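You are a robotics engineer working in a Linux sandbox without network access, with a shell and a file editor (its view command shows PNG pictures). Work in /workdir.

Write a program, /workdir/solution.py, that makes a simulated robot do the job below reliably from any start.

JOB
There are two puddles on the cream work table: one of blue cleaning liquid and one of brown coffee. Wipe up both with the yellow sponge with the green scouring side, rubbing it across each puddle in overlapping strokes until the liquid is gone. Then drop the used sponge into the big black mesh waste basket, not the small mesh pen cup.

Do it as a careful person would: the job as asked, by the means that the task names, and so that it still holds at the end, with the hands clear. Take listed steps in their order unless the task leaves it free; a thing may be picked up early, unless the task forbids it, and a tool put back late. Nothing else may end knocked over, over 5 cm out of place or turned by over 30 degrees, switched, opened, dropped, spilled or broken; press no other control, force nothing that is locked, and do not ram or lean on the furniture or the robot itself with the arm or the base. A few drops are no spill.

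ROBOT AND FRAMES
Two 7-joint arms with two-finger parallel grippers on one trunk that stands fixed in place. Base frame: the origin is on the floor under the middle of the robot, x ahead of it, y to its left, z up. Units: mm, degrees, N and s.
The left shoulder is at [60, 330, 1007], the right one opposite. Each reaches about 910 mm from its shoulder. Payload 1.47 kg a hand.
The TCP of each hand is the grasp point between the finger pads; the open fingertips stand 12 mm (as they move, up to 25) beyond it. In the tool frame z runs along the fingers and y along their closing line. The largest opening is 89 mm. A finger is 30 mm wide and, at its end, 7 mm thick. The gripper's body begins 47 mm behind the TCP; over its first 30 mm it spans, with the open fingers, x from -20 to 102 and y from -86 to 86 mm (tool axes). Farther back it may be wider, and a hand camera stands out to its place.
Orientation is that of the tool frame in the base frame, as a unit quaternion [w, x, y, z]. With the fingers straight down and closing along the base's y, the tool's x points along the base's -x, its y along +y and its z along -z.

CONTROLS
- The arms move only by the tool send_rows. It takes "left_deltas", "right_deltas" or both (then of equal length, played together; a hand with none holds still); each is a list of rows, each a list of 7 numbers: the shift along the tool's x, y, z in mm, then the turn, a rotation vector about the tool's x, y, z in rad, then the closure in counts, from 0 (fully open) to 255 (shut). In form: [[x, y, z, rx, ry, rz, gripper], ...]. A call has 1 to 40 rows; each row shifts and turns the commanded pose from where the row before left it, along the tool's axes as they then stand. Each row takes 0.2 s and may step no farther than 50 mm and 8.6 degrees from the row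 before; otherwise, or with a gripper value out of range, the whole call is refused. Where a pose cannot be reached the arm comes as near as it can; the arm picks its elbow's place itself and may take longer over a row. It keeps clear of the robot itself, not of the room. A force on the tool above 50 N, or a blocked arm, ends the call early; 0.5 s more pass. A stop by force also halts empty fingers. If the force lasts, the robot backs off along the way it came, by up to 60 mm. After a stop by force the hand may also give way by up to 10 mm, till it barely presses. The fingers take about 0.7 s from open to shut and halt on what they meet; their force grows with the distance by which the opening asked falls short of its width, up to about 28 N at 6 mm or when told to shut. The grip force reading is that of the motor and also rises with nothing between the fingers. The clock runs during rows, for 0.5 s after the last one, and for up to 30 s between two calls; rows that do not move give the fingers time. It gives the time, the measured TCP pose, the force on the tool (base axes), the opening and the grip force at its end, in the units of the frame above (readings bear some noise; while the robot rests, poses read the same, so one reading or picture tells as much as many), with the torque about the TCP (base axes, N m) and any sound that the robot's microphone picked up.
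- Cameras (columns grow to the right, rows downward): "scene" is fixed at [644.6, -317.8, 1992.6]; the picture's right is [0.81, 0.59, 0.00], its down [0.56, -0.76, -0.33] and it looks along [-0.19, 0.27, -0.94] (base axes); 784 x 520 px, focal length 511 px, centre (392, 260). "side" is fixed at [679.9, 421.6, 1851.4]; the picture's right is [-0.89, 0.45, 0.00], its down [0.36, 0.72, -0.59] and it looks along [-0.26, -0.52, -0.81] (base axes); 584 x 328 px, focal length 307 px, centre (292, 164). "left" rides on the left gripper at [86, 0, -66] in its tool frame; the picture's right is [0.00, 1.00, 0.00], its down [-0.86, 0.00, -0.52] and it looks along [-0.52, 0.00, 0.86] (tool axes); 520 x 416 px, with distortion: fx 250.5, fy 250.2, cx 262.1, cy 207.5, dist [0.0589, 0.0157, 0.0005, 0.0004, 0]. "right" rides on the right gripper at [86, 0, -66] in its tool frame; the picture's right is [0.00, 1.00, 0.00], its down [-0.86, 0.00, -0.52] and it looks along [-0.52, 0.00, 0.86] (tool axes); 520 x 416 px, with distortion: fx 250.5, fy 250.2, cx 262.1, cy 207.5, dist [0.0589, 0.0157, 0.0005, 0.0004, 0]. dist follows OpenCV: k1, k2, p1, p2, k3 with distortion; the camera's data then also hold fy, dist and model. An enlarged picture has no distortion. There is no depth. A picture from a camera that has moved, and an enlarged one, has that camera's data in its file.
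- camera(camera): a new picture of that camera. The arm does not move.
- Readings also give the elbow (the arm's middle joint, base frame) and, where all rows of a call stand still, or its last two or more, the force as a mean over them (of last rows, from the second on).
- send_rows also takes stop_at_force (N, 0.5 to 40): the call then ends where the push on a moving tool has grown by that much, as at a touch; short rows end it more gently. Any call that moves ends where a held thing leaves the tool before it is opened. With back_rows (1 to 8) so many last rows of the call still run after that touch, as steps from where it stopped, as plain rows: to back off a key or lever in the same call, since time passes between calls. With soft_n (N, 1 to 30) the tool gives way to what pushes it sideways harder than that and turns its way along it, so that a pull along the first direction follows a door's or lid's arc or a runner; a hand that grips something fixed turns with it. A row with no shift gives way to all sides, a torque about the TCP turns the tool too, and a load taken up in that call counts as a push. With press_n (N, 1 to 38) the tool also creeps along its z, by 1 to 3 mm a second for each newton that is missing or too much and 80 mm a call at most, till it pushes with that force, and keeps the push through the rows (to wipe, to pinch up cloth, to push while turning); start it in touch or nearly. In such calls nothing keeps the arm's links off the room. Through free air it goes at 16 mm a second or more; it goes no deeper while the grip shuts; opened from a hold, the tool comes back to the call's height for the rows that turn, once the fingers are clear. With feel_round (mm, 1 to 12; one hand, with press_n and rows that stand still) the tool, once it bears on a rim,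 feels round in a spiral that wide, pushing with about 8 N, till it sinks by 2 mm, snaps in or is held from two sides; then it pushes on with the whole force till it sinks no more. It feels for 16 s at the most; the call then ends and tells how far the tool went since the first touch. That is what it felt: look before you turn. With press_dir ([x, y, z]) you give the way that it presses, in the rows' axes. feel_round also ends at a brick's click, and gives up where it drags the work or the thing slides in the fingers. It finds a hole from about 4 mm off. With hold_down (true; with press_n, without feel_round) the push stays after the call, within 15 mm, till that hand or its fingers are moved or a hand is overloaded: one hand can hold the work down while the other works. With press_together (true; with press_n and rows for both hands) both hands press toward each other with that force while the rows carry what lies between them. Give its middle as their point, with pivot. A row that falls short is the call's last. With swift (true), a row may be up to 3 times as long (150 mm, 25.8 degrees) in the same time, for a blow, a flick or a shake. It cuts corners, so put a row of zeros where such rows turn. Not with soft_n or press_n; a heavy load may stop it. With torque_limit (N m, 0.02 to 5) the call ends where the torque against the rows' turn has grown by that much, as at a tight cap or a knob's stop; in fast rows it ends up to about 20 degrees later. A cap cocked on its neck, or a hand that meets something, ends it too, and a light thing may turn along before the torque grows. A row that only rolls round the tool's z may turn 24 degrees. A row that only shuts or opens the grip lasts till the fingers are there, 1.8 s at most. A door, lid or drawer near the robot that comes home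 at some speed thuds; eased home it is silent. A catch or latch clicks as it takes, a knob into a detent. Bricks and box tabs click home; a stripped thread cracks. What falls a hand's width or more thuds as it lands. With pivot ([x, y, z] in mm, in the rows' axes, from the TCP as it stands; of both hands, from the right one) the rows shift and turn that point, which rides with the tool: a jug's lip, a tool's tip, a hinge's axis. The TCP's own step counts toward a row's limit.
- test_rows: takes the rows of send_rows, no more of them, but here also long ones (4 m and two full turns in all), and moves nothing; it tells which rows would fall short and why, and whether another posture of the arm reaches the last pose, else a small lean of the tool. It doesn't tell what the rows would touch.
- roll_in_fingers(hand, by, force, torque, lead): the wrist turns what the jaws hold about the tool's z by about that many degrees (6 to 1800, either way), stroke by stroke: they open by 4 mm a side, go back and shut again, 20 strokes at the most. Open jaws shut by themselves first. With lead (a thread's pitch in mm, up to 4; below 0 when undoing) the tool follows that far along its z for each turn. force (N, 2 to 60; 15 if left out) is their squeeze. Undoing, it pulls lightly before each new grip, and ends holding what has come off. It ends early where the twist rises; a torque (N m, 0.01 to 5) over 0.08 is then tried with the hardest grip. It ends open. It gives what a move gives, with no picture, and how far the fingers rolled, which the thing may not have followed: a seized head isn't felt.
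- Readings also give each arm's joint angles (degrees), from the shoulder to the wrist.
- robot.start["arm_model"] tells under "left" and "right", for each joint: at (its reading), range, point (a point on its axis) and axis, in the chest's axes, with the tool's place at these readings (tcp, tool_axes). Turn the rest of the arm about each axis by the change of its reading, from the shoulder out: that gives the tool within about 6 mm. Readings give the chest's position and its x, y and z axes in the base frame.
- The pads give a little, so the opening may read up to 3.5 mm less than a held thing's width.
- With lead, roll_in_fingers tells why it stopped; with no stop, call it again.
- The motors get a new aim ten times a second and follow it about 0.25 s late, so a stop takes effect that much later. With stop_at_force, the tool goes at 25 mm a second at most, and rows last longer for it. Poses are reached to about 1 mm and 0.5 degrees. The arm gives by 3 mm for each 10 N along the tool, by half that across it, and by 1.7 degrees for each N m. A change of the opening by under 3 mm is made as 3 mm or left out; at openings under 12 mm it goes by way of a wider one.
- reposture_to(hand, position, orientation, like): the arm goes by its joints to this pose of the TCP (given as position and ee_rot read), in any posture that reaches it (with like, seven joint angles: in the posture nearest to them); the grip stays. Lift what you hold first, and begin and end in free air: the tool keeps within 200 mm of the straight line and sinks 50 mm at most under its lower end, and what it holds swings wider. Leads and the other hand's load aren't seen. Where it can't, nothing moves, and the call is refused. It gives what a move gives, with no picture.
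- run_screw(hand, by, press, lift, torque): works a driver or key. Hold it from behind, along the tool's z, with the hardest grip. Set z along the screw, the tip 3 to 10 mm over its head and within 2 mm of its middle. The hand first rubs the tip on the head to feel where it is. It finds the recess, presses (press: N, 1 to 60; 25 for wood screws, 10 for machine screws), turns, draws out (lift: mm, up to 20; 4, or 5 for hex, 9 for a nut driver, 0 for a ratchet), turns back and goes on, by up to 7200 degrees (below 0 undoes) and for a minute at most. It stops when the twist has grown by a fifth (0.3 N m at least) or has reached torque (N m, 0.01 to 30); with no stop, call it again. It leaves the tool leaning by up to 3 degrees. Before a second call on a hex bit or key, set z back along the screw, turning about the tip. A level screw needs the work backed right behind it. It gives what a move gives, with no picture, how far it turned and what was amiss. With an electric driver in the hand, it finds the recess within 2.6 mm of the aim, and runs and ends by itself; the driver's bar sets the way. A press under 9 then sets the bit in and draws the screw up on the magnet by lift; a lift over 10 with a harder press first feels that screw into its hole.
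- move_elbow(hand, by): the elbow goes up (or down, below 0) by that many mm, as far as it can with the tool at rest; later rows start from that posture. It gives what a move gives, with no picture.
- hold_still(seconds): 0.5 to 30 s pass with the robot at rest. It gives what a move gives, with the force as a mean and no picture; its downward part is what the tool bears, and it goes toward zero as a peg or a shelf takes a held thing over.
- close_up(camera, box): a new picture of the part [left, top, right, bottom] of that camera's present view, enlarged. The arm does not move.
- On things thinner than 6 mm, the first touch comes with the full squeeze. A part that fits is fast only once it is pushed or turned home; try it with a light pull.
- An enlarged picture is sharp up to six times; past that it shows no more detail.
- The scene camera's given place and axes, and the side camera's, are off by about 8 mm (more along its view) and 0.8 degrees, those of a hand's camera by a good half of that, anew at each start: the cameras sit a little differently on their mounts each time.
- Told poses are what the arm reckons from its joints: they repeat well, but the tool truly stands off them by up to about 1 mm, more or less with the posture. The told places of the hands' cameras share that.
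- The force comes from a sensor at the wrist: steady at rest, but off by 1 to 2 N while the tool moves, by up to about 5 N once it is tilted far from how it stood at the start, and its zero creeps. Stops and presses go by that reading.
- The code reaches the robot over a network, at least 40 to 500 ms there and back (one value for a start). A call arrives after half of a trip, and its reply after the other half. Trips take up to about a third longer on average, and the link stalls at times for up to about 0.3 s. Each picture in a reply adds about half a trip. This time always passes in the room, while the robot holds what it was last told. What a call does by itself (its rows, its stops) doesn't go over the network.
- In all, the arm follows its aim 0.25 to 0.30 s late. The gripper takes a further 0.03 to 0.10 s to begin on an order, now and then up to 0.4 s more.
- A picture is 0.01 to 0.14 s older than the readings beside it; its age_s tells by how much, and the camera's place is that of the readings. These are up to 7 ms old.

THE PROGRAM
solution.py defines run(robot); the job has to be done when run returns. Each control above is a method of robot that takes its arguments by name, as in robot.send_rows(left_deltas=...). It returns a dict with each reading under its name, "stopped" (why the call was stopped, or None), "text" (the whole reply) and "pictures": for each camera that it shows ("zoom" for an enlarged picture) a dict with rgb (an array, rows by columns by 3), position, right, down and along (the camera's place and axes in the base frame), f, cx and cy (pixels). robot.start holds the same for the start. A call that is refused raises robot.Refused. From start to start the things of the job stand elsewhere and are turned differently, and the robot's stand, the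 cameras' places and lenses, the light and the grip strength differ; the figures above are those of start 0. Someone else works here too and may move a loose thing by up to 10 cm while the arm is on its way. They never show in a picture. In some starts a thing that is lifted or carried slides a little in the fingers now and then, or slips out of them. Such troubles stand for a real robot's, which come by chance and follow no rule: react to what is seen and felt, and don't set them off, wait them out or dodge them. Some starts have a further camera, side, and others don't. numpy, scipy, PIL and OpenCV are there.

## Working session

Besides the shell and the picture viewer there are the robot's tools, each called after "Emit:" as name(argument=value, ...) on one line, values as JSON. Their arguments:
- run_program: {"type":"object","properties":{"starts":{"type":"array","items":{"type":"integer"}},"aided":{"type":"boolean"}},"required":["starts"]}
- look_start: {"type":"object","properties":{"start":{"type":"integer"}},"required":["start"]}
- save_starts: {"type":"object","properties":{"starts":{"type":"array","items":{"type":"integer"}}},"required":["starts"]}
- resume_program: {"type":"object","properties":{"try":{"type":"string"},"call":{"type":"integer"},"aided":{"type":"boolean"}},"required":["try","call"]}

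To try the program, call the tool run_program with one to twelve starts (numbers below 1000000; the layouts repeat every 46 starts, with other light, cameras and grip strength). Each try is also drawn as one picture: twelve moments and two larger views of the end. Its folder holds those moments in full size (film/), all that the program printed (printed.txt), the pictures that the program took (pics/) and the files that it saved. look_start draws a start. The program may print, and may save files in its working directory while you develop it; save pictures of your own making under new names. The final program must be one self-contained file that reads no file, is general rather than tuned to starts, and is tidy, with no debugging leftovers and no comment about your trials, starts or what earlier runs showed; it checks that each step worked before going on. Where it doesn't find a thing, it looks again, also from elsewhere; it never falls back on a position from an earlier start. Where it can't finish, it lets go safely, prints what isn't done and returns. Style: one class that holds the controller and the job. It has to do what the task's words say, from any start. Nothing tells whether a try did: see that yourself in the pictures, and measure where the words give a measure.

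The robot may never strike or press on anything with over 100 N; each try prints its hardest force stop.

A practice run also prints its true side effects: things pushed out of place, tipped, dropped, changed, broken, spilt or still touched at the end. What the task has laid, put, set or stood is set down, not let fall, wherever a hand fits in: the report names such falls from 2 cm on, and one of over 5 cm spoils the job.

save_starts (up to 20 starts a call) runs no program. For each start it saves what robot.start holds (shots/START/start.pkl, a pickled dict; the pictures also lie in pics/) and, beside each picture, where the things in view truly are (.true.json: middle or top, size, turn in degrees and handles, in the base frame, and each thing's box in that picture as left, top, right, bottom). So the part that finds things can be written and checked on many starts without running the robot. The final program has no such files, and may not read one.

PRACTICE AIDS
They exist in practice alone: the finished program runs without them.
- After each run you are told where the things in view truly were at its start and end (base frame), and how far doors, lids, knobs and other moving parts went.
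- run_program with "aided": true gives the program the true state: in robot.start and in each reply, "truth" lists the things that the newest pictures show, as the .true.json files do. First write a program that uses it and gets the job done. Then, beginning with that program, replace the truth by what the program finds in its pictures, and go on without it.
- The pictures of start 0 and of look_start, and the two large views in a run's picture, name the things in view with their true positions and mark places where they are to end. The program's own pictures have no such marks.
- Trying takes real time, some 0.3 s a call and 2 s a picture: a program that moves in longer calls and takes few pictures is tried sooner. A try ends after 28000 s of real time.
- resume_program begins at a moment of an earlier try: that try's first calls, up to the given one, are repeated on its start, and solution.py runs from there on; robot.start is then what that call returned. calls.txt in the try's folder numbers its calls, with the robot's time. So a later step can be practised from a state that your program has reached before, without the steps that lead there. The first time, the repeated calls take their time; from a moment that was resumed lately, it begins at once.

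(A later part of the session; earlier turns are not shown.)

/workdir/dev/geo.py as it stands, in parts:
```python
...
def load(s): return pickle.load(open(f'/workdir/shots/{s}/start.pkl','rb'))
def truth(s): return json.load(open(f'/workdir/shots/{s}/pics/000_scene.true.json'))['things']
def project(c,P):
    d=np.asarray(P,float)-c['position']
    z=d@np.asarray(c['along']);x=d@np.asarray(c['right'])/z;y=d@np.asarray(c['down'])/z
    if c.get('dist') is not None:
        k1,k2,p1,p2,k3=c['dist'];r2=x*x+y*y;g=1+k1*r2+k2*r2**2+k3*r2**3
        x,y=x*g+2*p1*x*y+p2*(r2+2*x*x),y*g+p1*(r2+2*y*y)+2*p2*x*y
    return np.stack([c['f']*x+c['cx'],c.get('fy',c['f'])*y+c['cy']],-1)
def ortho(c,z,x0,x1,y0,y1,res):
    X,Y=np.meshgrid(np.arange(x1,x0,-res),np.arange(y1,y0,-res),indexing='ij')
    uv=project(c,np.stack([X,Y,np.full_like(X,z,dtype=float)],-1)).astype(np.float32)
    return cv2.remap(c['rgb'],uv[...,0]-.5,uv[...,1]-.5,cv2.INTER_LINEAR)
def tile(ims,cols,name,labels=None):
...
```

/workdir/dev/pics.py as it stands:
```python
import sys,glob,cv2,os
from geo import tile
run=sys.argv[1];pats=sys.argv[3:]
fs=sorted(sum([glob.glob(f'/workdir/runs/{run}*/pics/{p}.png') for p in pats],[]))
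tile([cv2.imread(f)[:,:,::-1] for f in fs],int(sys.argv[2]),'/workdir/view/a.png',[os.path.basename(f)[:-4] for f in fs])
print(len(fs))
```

```bash
cd /workdir; r=$(ls runs | tail -1); cut -c1-200 runs/$r/printed.txt; cd dev; python3 pics.py $r 4 '*_left'
```

```text
park t 2.7 p [301.7, -392.2, 1375.4] F [-0.3, 0.1, -0.3] T [-0.02, -0.03, -0.01] w 88.9 gf 0.1 q [110.7, -25.5, -44.1, 34.7, -48.8, 156.6, -175.4] stop None
grip t 15.5 p [547.9, 151.6, 884.2] F [-0.2, -0.2, 3.2] T [0.1, 0.03, 0.04] w 42.0 gf 8.4 q [10.1, 18.5, 21.3, 110.1, -35.8, 62.2, 119.2] stop None
lift t 16.7 p [546.6, 154.0, 938.9] F [0.8, 0.0, -2.1] T [0.12, 0.06, 0.04] w 41.6 gf 6.3 q [9.8, 13.7, 21.9, 107.4, -32.2, 67.8, 114.0] stop None
look t 20.3 p [493.6, 56.3, 980.6] F [-0.5, 1.0, -0.8] T [-0.14, -0.11, -0.03] w 41.6 gf 5.9 q [15.3, -7.7, 17.0, 132.2, 1.7, 30.3, 1.4] stop None
touch t 23.6 p [491.3, 34.4, 888.6] F [-1.0, 1.0, 0.6] T [-0.14, -0.13, -0.03] w 41.6 gf 6.4 q [15.5, 4.2, 18.4, 136.4, -12.1, 14.8, 14.9] stop stopped in row 5 (left hand): the force on the tool chan
press t 25.1 p [491.3, 33.9, 884.8] F [-1.2, 1.1, 3.5] T [-0.13, -0.12, -0.03] w 42.0 gf 7.5 q [15.7, 4.8, 18.1, 136.6, -13.2, 13.9, 15.8] stop None
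stroke t 28.1 p [600.2, -28.5, 881.7] F [-3.1, 2.3, 5.1] T [-0.11, -0.08, -0.03] w 42.3 gf 8.4 q [19.3, 26.1, 15.2, 107.1, -18.2, 23.7, 17.1] stop None

right_wrist_force: [-0.1, 0.2, -0.6]
right_ft_torque: [-0.02, -0.01, 0.0]
right_grip_width: 88.9
right_finger_force: 0.1
right_joint angles: [110.2, -25.6, -43.5, 35.2, -48.7, 156.6, -175.1]
right_elbow: [125.8, -404.1, 1287.9]
left joints allow a turn about the tool's z of: [220.0, -210.0]
chest position: [-0.1, -0.1, 1007.0]
chest axes: [[1.0, 0.0, 0.0002], [0.0, 1.0, 0.0], [-0.0002, 0.0, 1.0]]
touch t 34.4 p [501.9, 52.1, 888.9] F [-0.7, 1.2, 0.2] T [-0.16, -0.12, -0.04] w 41.6 gf 6.7 q [11.5, 4.1, 20.3, 136.7, -7.3, 14.7, 7.8] stop stopped in row 5 (left hand): the force on the tool change
press t 35.9 p [502.6, 51.8, 884.7] F [-1.4, 1.3, 3.3] T [-0.16, -0.15, -0.02] w 42.0 gf 7.7 q [11.6, 4.7, 20.0, 136.9, -8.4, 13.7, 8.6] stop None
stroke t 38.9 p [609.9, -10.2, 882.1] F [-3.5, 2.0, 4.9] T [-0.09, -0.14, 0.0] w 42.0 gf 8.4 q [17.1, 25.7, 15.5, 107.9, -16.4, 22.8, 13.2] stop None
touch t 45.0 p [512.1, 69.5, 888.5] F [-1.0, 0.9, 0.2] T [-0.16, -0.15, -0.03] w 41.6 gf 7.0 q [10.2, 4.0, 19.3, 137.0, -4.4, 14.1, 3.4] stop stopped in row 5 (left hand): the force on the tool change
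press t 46.5 p [512.3, 69.2, 884.3] F [-0.9, 1.1, 3.7] T [-0.15, -0.12, -0.03] w 42.0 gf 8.1 q [10.2, 4.6, 19.3, 137.0, -4.4, 13.7, 3.4] stop None
stroke t 49.5 p [619.7, 6.7, 881.4] F [-3.5, 2.5, 5.2] T [-0.15, -0.11, -0.03] w 42.3 gf 8.5 q [16.7, 25.5, 14.0, 108.1, -14.3, 22.4, 10.2] stop None
touch t 55.6 p [502.1, 51.4, 888.3] F [-0.9, 0.7, 0.2] T [-0.13, -0.14, -0.02] w 41.6 gf 6.8 q [11.5, 4.2, 20.2, 136.6, -8.7, 14.5, 9.6] stop stopped in row 5 (left hand): the force on the tool change
press t 57.1 p [503.0, 51.0, 883.7] F [-1.6, 1.3, 3.7] T [-0.14, -0.16, -0.02] w 42.0 gf 8.1 q [11.8, 5.0, 19.8, 136.8, -10.1, 13.5, 10.6] stop None
stroke t 60.1 p [609.9, -10.3, 881.6] F [-3.8, 2.2, 5.3] T [-0.14, -0.13, -0.03] w 42.3 gf 8.5 q [17.1, 25.8, 15.5, 107.9, -17.5, 22.7, 14.6] stop None
look t 64.9 p [606.7, 189.9, 980.6] F [-0.3, 0.9, -1.4] T [-0.14, -0.12, -0.05] w 41.6 gf 6.6 q [1.5, 2.2, 13.0, 121.5, -0.9, 31.4, 0.0] stop None
touch t 68.2 p [610.7, 168.0, 888.3] F [-0.7, 1.0, 0.0] T [-0.13, -0.14, -0.04] w 41.6 gf 6.3 q [4.6, 12.6, 11.5, 125.4, -8.8, 17.5, 8.3] stop stopped in row 5 (left hand): the force on the tool chang
press t 69.8 p [611.4, 167.9, 884.2] F [-1.0, 1.0, 3.3] T [-0.15, -0.12, -0.05] w 42.0 gf 7.7 q [4.8, 13.1, 11.3, 125.7, -9.2, 16.4, 8.6] stop None
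stroke t 72.7 p [731.4, 134.9, 881.1] F [-3.8, 1.6, 4.8] T [-0.1, -0.15, -0.03] w 42.3 gf 8.6 q [8.3, 34.4, 9.3, 93.6, -11.1, 27.5, 8.6] stop None

right_wrist_force: [-0.2, 0.0, -0.3]
right_ft_torque: [-0.02, -0.03, 0.0]
right_grip_width: 88.9
right_finger_force: 0.0
right_joint angles: [110.2, -25.6, -43.6, 35.2, -48.7, 156.5, -175.1]
right_elbow: [125.8, -404.1, 1287.9]
left joints allow a turn about the tool's z of: [210.0, -200.0]
chest position: [-0.2, -0.1, 1007.0]
chest axes: [[1.0, 0.0, 0.0002], [0.0, 1.0, 0.0], [-0.0002, 0.0, 1.0]]
touch t 79.7 p [615.6, 187.8, 888.1] F [-0.9, 0.9, -0.3] T [-0.12, -0.18, -0.04] w 41.6 gf 7.0 q [2.6, 12.5, 11.6, 125.8, -5.9, 16.9, 3.6] stop stopped in row 5 (left hand): the force on the tool chan
press t 81.3 p [615.9, 187.3, 884.1] F [-1.1, 1.2, 3.1] T [-0.14, -0.16, -0.04] w 42.0 gf 8.0 q [2.8, 13.0, 11.3, 126.1, -6.4, 15.8, 4.0] stop None
stroke t 84.2 p [736.5, 155.0, 880.6] F [-4.1, 1.7, 5.4] T [-0.12, -0.14, -0.04] w 42.3 gf 8.2 q [7.1, 34.3, 8.6, 93.8, -9.3, 27.3, 5.4] stop None
touch t 91.2 p [620.9, 207.1, 887.5] F [-1.0, 1.0, 0.2] T [-0.14, -0.15, -0.05] w 41.6 gf 7.0 q [2.0, 12.6, 10.2, 125.7, -3.3, 16.8, -0.3] stop stopped in row 5 (left hand): the force on the tool chan
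press t 92.7 p [621.5, 207.3, 883.3] F [-1.7, 0.7, 3.5] T [-0.12, -0.15, -0.03] w 42.0 gf 8.4 q [2.0, 13.1, 10.1, 125.9, -3.5, 15.8, -0.2] stop None
stroke t 95.6 p [742.1, 174.9, 880.8] F [-3.8, 1.9, 5.2] T [-0.14, -0.11, -0.05] w 42.3 gf 8.9 q [5.9, 34.4, 7.9, 93.3, -6.2, 27.7, 1.3] stop None
touch t 101.8 p [616.3, 187.9, 887.4] F [-0.4, 0.8, -0.1] T [-0.13, -0.13, -0.05] w 41.6 gf 6.9 q [4.4, 12.5, 9.6, 125.8, -5.0, 16.5, 3.0] stop stopped in row 5 (left hand): the force on the tool chan
press t 103.3 p [616.9, 187.9, 883.2] F [-1.1, 0.8, 3.6] T [-0.12, -0.14, -0.04] w 42.0 gf 8.1 q [4.6, 13.1, 9.4, 126.1, -5.4, 15.5, 3.3] stop None
stroke t 106.3 p [736.9, 155.2, 880.7] F [-3.7, 2.1, 5.2] T [-0.16, -0.1, -0.06] w 42.3 gf 9.0 q [8.2, 34.4, 7.3, 93.3, -7.7, 27.8, 4.5] stop None
14
```

View /workdir/view/a.png

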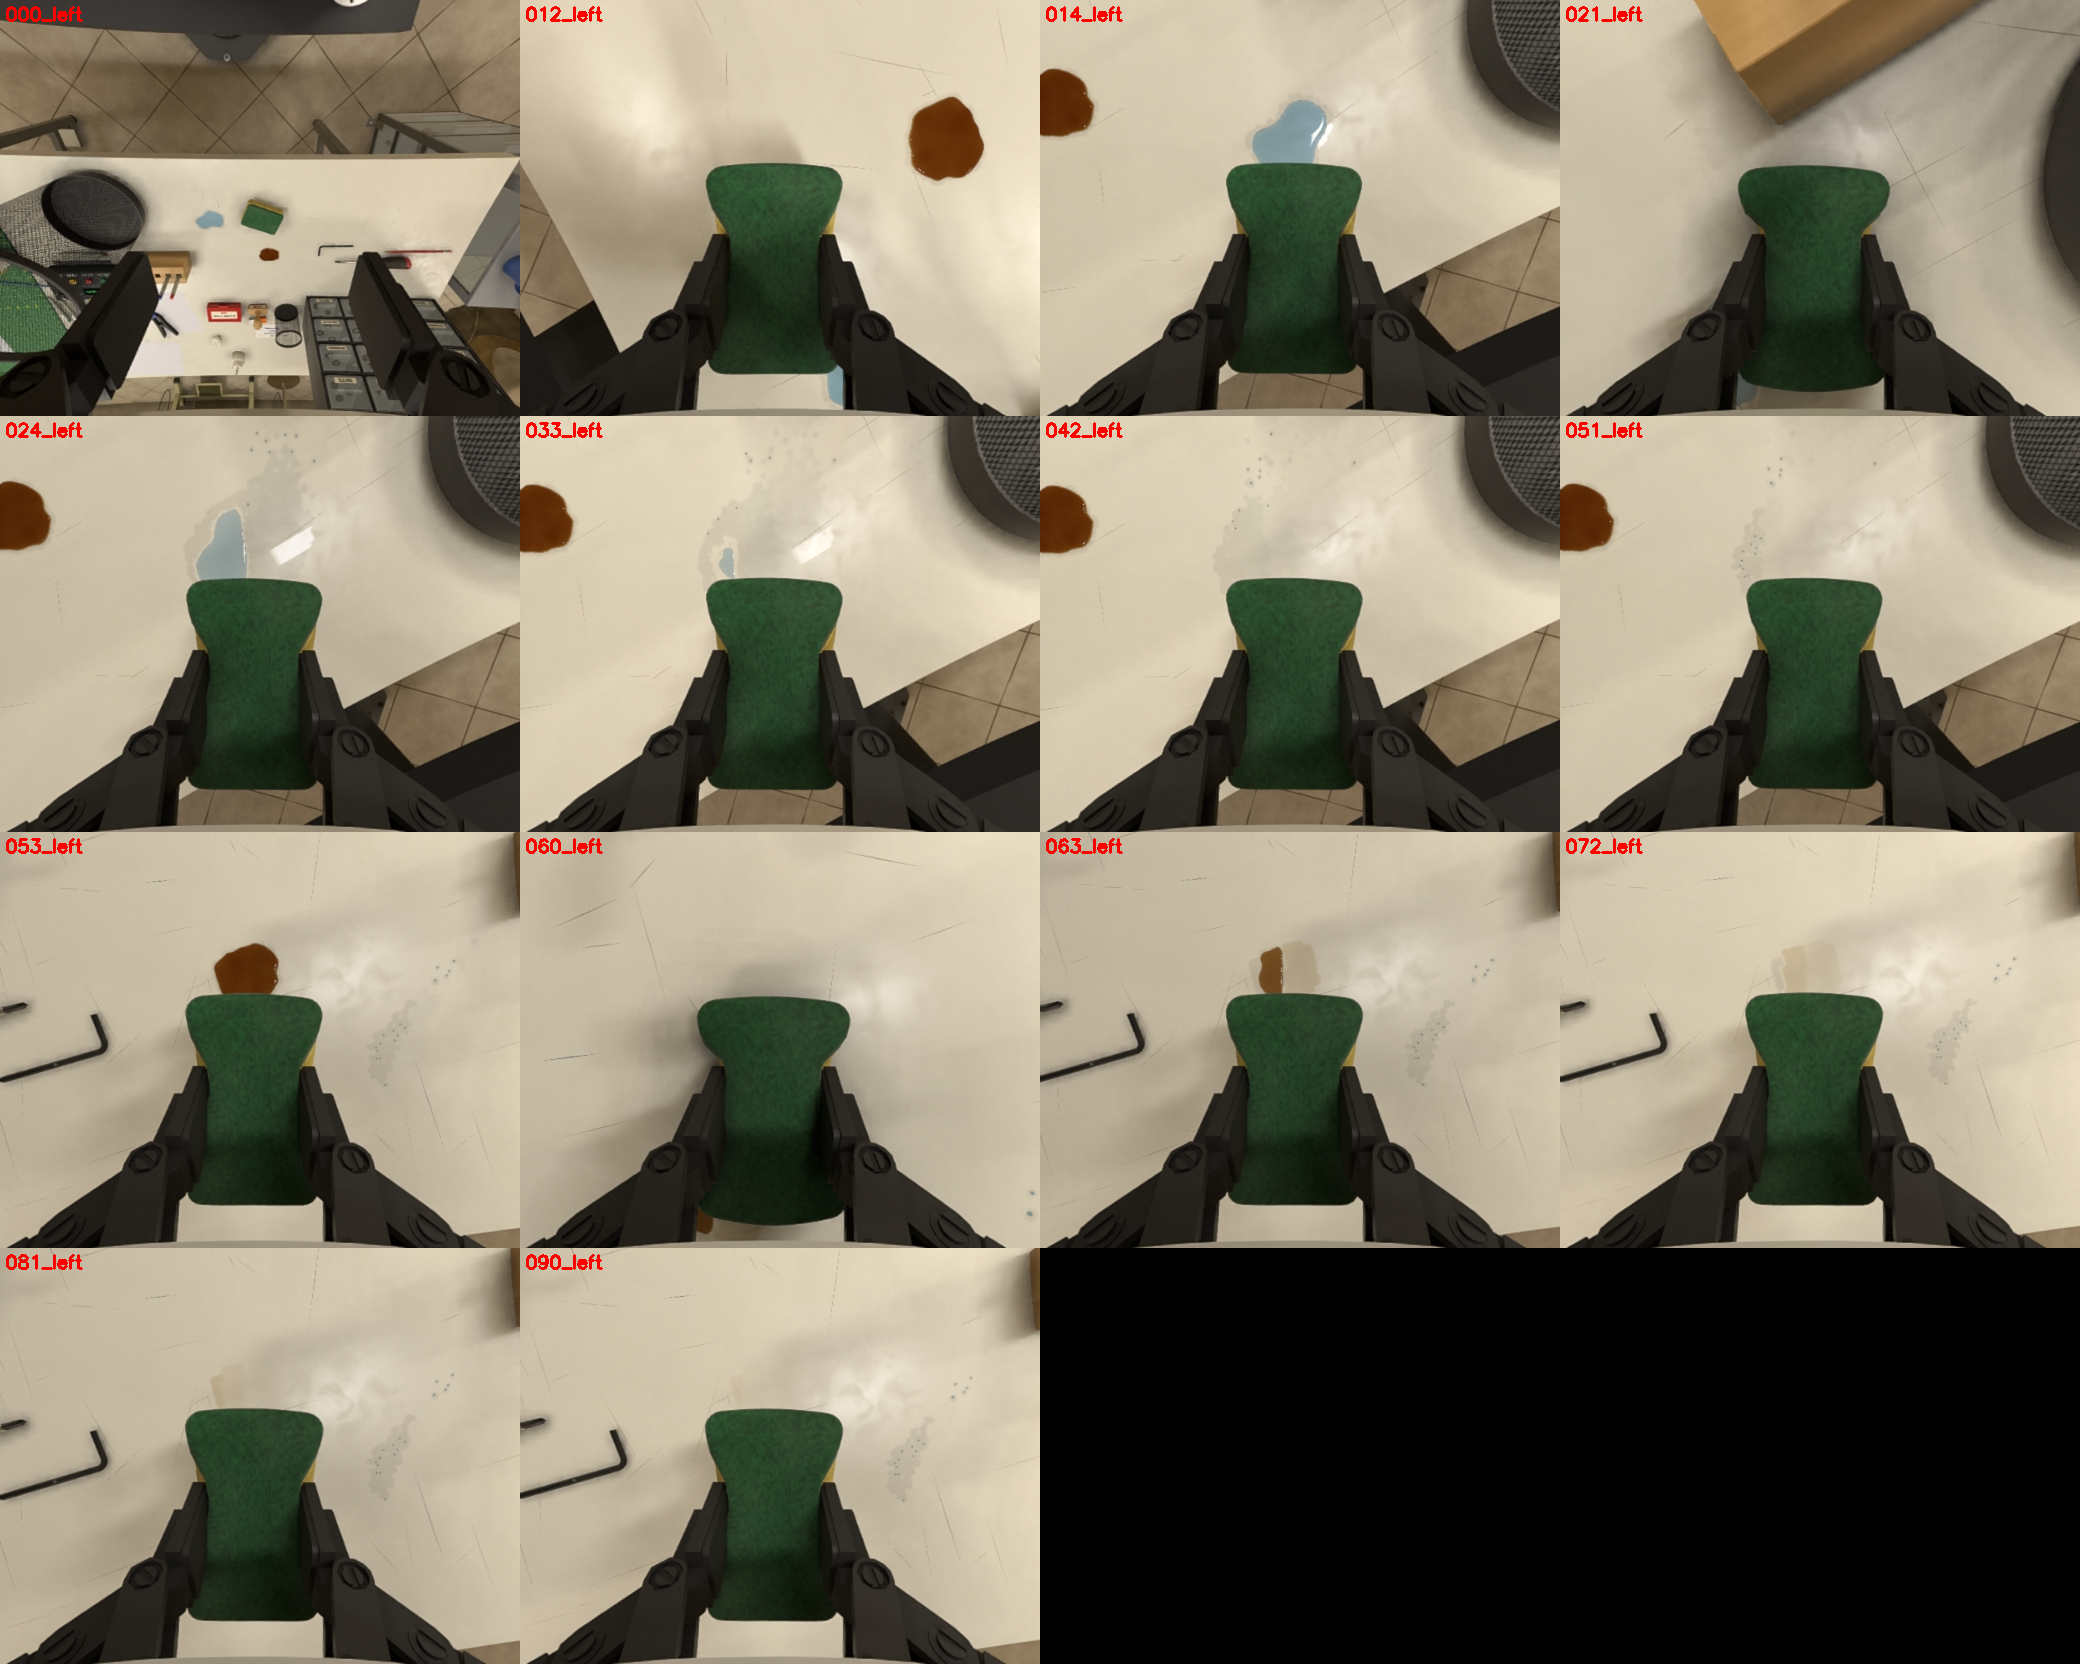

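```bash
cd /workdir/dev; cat > t2.py <<'E'
from geo import *
np.set_printoptions(precision=2,suppress=True,linewidth=200)
def table_colour(rgb):
    px=cv2.blur(rgb,(5,5))[::4,::4].reshape(-1,3).astype(float)+1
    v=px.mean(1)
    px=px[(v>0.6*np.percentile(v,97))&(px.min(1)>0.62*px.max(1))]
    return np.median(px,0)
ims=[]
for s in range(20):
    d=load(s);sp=truth(s)[0]
    for cam in ('scene','left','right','side'):
        c=d['pictures'].get(cam)
        if c is None: continue
        w=table_colour(c['rgb'])
        o=ortho(c,847,450,900,-120,330,2).astype(np.float32)+1
        loc=np.median(o.reshape(-1,3),0)
        n=cv2.GaussianBlur(o,(0,0),4)/loc
        b=n[...,2]-n[...,0];i=np.unravel_index(np.argmax(b),b.shape)
        br=-np.abs(n-[.5,.25,.05]).sum(-1);j=np.unravel_index(np.argmax(br),b.shape)
        g=cv2.GaussianBlur(ortho(c,879,sp['centre'][0]-10,sp['centre'][0]+10,sp['centre'][1]-10,sp['centre'][1]+10,2).astype(np.float32),(0,0),3).mean((0,1))/loc
        if s%2==0 : print(s,cam[:4],w.astype(int),loc.astype(int),'blue',n[i],(900-2*int(i[0]),330-2*int(i[1])),'cof',n[j],(900-2*int(j[0]),330-2*int(j[1])),'green',g)
E
python3 t2.py; python3 - <<'E'
import sys;sys.path.insert(0,'/workdir/dev')
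from geo import *
ims=[load(s)['pictures']['side']['rgb'] for s in range(1,13)]
tile(ims,3,'/workdir/view/b.png',range(1,13))
E
```

```text
0 scen [190 193 180] [186 189 175] blue [0.63 0.79 0.91] (584, 30) cof [0.46 0.25 0.07] (698, 178) green [0.22 0.41 0.28]
0 left [195 200 187] [198 204 191] blue [0.62 0.78 0.91] (568, 32) cof [0.45 0.25 0.1 ] (686, 186) green [0.23 0.42 0.29]
0 righ [200 200 184] [204 205 188] blue [0.62 0.79 0.92] (552, 26) cof [0.45 0.25 0.1 ] (670, 166) green [0.25 0.44 0.32]
0 side [192 195 186] [201 205 193] blue [0.59 0.75 0.87] (566, 24) cof [0.25 0.25 0.25] (578, 324) green [0.22 0.39 0.27]
2 scen [238 234 213] [256 255 233] blue [0.67 0.82 0.95] (624, 24) cof [0.47 0.26 0.07] (738, 198) green [0.24 0.42 0.29]
2 left [216 205 178] [224 213 186] blue [0.61 0.78 0.91] (626, 22) cof [0.45 0.25 0.09] (742, 180) green [0.25 0.42 0.29]
2 righ [187 182 165] [206 202 181] blue [0.61 0.78 0.91] (624, 32) cof [0.45 0.25 0.1 ] (746, 174) green [0.28 0.43 0.33]
2 side [165 162 146] [179 176 158] blue [0.62 0.79 0.93] (610, 34) cof [0.46 0.25 0.09] (742, 182) green [0.29 0.45 0.34]
4 scen [202 191 172] [194 184 164] blue [0.63 0.8  0.93] (622, -22) cof [0.46 0.25 0.07] (736, 130) green [0.23 0.42 0.29]
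4 left [180 175 156] [183 179 159] blue [0.63 0.78 0.92] (626, -16) cof [0.46 0.25 0.1 ] (746, 128) green [0.23 0.42 0.29]
4 righ [187 180 162] [193 187 167] blue [0.62 0.77 0.9 ] (614, -24) cof [0.45 0.25 0.11] (734, 118) green [0.24 0.42 0.3 ]
4 side [231 210 183] [239 219 191] blue [0.62 0.77 0.9 ] (612, -28) cof [0.52 0.42 0.3 ] (744, -118) green [0.26 0.43 0.3 ]
6 scen [230 213 189] [217 201 175] blue [0.65 0.81 0.94] (672, -24) cof [0.47 0.25 0.07] (792, 126) green [0.24 0.43 0.3 ]
6 left [191 185 171] [195 190 175] blue [0.66 0.82 0.96] (664, -32) cof [0.46 0.25 0.09] (786, 112) green [0.25 0.43 0.3 ]
6 righ [221 203 186] [255 245 227] blue [0.65 0.79 0.92] (660, -36) cof [0.35 0.27 0.23] (782, 104) green [0.3  0.46 0.34]
6 side [224 221 200] [223 220 198] blue [0.64 0.79 0.91] (672, -22) cof [0.48 0.25 0.06] (792, 128) green [0.27 0.45 0.32]
8 scen [240 218 185] [248 226 192] blue [0.66 0.81 0.93] (576, 78) cof [0.47 0.25 0.06] (702, 226) green [0.24 0.43 0.29]
8 left [231 219 186] [235 223 190] blue [0.65 0.8  0.93] (576, 74) cof [0.47 0.25 0.08] (694, 222) green [0.25 0.44 0.3 ]
8 righ [238 231 204] [255 252 217] blue [0.65 0.8  0.93] (562, 78) cof [0.47 0.25 0.09] (678, 228) green [0.26 0.44 0.31]
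8 side [209 194 165] [101  89  56] blue [1.38 1.84 2.9 ] (570, 80) cof [0.28 0.26 0.3 ] (654, 22) green [0.67 1.07 1.09]
10 scen [232 220 203] [231 220 203] blue [0.65 0.8  0.94] (682, -4) cof [0.47 0.25 0.07] (802, 150) green [0.25 0.43 0.3 ]
10 left [206 202 194] [221 220 210] blue [0.65 0.81 0.93] (658, 30) cof [0.46 0.25 0.1 ] (770, 184) green [0.28 0.46 0.33]
10 righ [212 212 202] [233 239 230] blue [0.66 0.82 0.94] (668, 22) cof [0.46 0.25 0.09] (786, 164) green [0.3  0.46 0.35]
10 side [225 216 199] [243 236 219] blue [0.67 0.84 0.96] (686, 20) cof [0.49 0.26 0.12] (806, 180) green [0.31 0.47 0.35]
12 scen [223 203 173] [225 205 174] blue [0.65 0.8  0.93] (626, 84) cof [0.47 0.25 0.06] (748, 234) green [0.23 0.42 0.28]
12 left [241 221 187] [246 225 191] blue [0.62 0.79 0.92] (614, 72) cof [0.46 0.25 0.08] (728, 218) green [0.27 0.44 0.31]
12 righ [246 234 208] [255 255 228] blue [0.66 0.79 0.9 ] (620, 86) cof [0.49 0.25 0.08] (738, 242) green [0.3  0.47 0.33]
12 side [190 179 156] [192 181 157] blue [0.63 0.79 0.92] (614, 82) cof [0.47 0.25 0.06] (734, 232) green [0.24 0.43 0.29]
14 scen [212 206 181] [217 212 185] blue [0.64 0.8  0.93] (660, 22) cof [0.46 0.25 0.06] (780, 168) green [0.24 0.42 0.29]
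14 left [203 191 164] [206 194 166] blue [0.62 0.79 0.93] (664, 24) cof [0.46 0.25 0.1 ] (784, 166) green [0.24 0.42 0.29]
14 righ [201 192 168] [220 211 183] blue [0.61 0.78 0.91] (656, 28) cof [0.45 0.25 0.09] (768, 182) green [0.27 0.44 0.32]
14 side [172 170 151] [206 206 183] blue [0.63 0.78 0.91] (668, 18) cof [0.47 0.25 0.07] (788, 166) green [0.24 0.42 0.29]
16 scen [206 194 168] [215 204 175] blue [0.65 0.8  0.93] (554, 90) cof [0.47 0.25 0.06] (676, 238) green [0.25 0.41 0.29]
16 left [230 217 185] [237 225 192] blue [0.63 0.79 0.93] (570, 72) cof [0.46 0.25 0.08] (686, 232) green [0.25 0.42 0.29]
16 righ [198 182 154] [204 188 159] blue [0.62 0.78 0.91] (566, 70) cof [0.46 0.24 0.08] (686, 208) green [0.28 0.44 0.32]
16 side [229 212 181] [229 211 180] blue [0.61 0.77 0.9 ] (566, 68) cof [0.47 0.25 0.07] (694, 214) green [0.25 0.42 0.3 ]
18 scen [206 194 167] [206 194 167] blue [0.63 0.78 0.9 ] (554, 38) cof [0.47 0.25 0.06] (672, 194) green [0.23 0.41 0.28]
18 left [230 221 192] [236 228 198] blue [0.65 0.79 0.93] (566, 16) cof [0.47 0.25 0.08] (688, 164) green [0.26 0.44 0.3 ]
18 righ [215 196 166] [225 207 174] blue [0.64 0.78 0.91] (570, 22) cof [0.46 0.25 0.09] (686, 176) green [0.27 0.45 0.32]
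18 side [225 211 180] [232 219 187] blue [0.66 0.82 0.95] (560, 22) cof [0.47 0.25 0.07] (678, 170) green [0.26 0.43 0.3 ]
```

View /workdir/view/b.png

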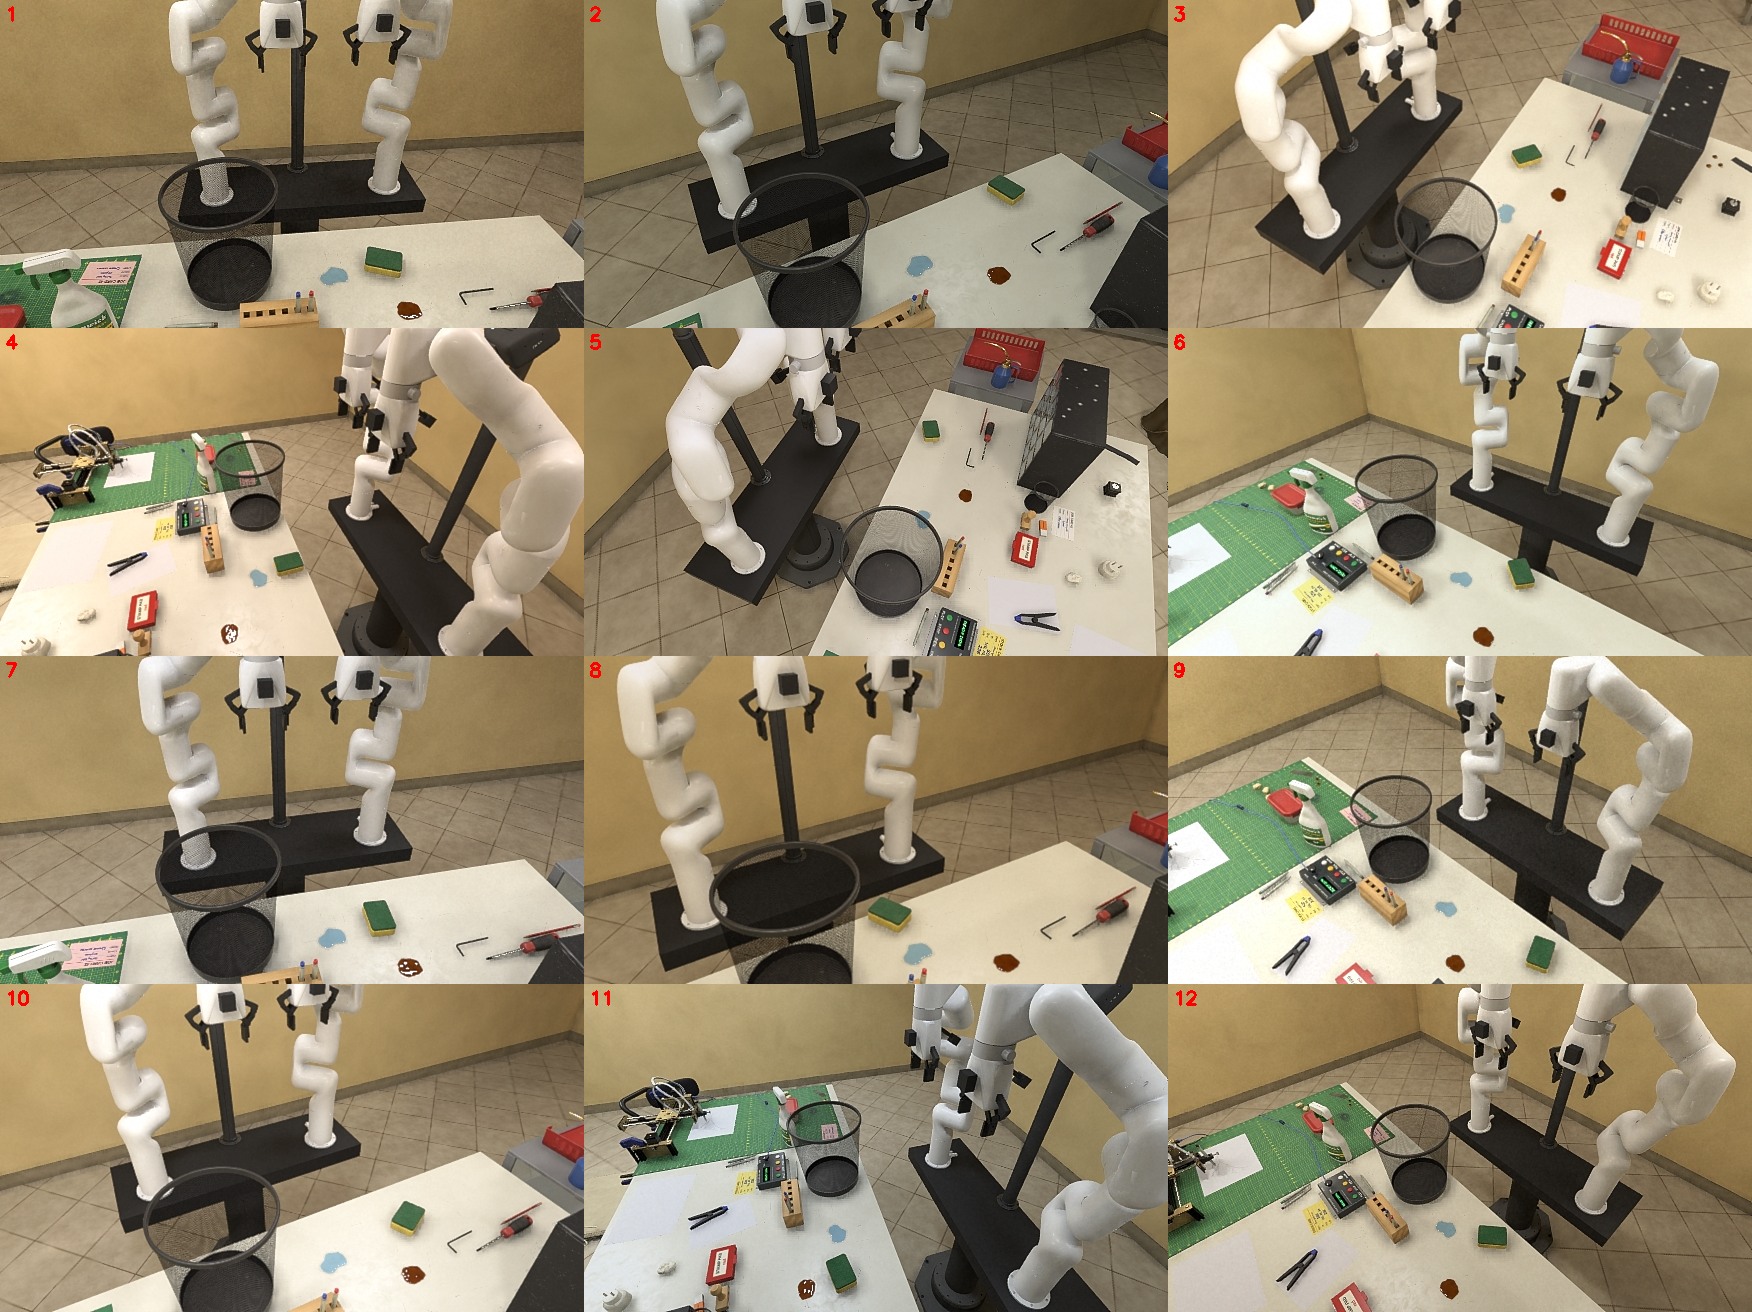

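```bash
cd /workdir/dev; cat > t3.py <<'E'
from geo import *
from scipy.spatial.transform import Rotation as Rot
ims=[]
for s,cam,h in ((4,'side','left'),(11,'side','left'),(1,'side','left'),(9,'side','left'),(3,'scene','right'),(10,'scene','right')):
    d=load(s);c=d['pictures'][cam]
    p=np.array(d[h+'_position']);w,x,y,z=d[h+'_ee_rot'];R=Rot.from_quat([x,y,z,w])
    uv=project(c,p+R.apply([0,0,-110]));k=4
    u0,v0=int(uv[0])-70,int(uv[1])-70
    M=np.array([[k,0,-k*u0],[0,k,-k*v0]],float)
    im=cv2.warpAffine(c['rgb'],M,(140*k,140*k),flags=cv2.INTER_CUBIC)
    for z in (0,-50,-100,-150,-200,-250):
        for x in (-100,-50,0,50,100):
            q=(project(c,p+R.apply([x,0,z]))-[u0,v0])*k
            cv2.circle(im,tuple(q.astype(int)),2,(255,0,0) if x<0 else (0,255,0) if x==0 else (0,0,255),-1)
    ims.append(im)
tile(ims,3,'/workdir/view/a.png')
E
python3 t3.py
```

```text
(no output)
```

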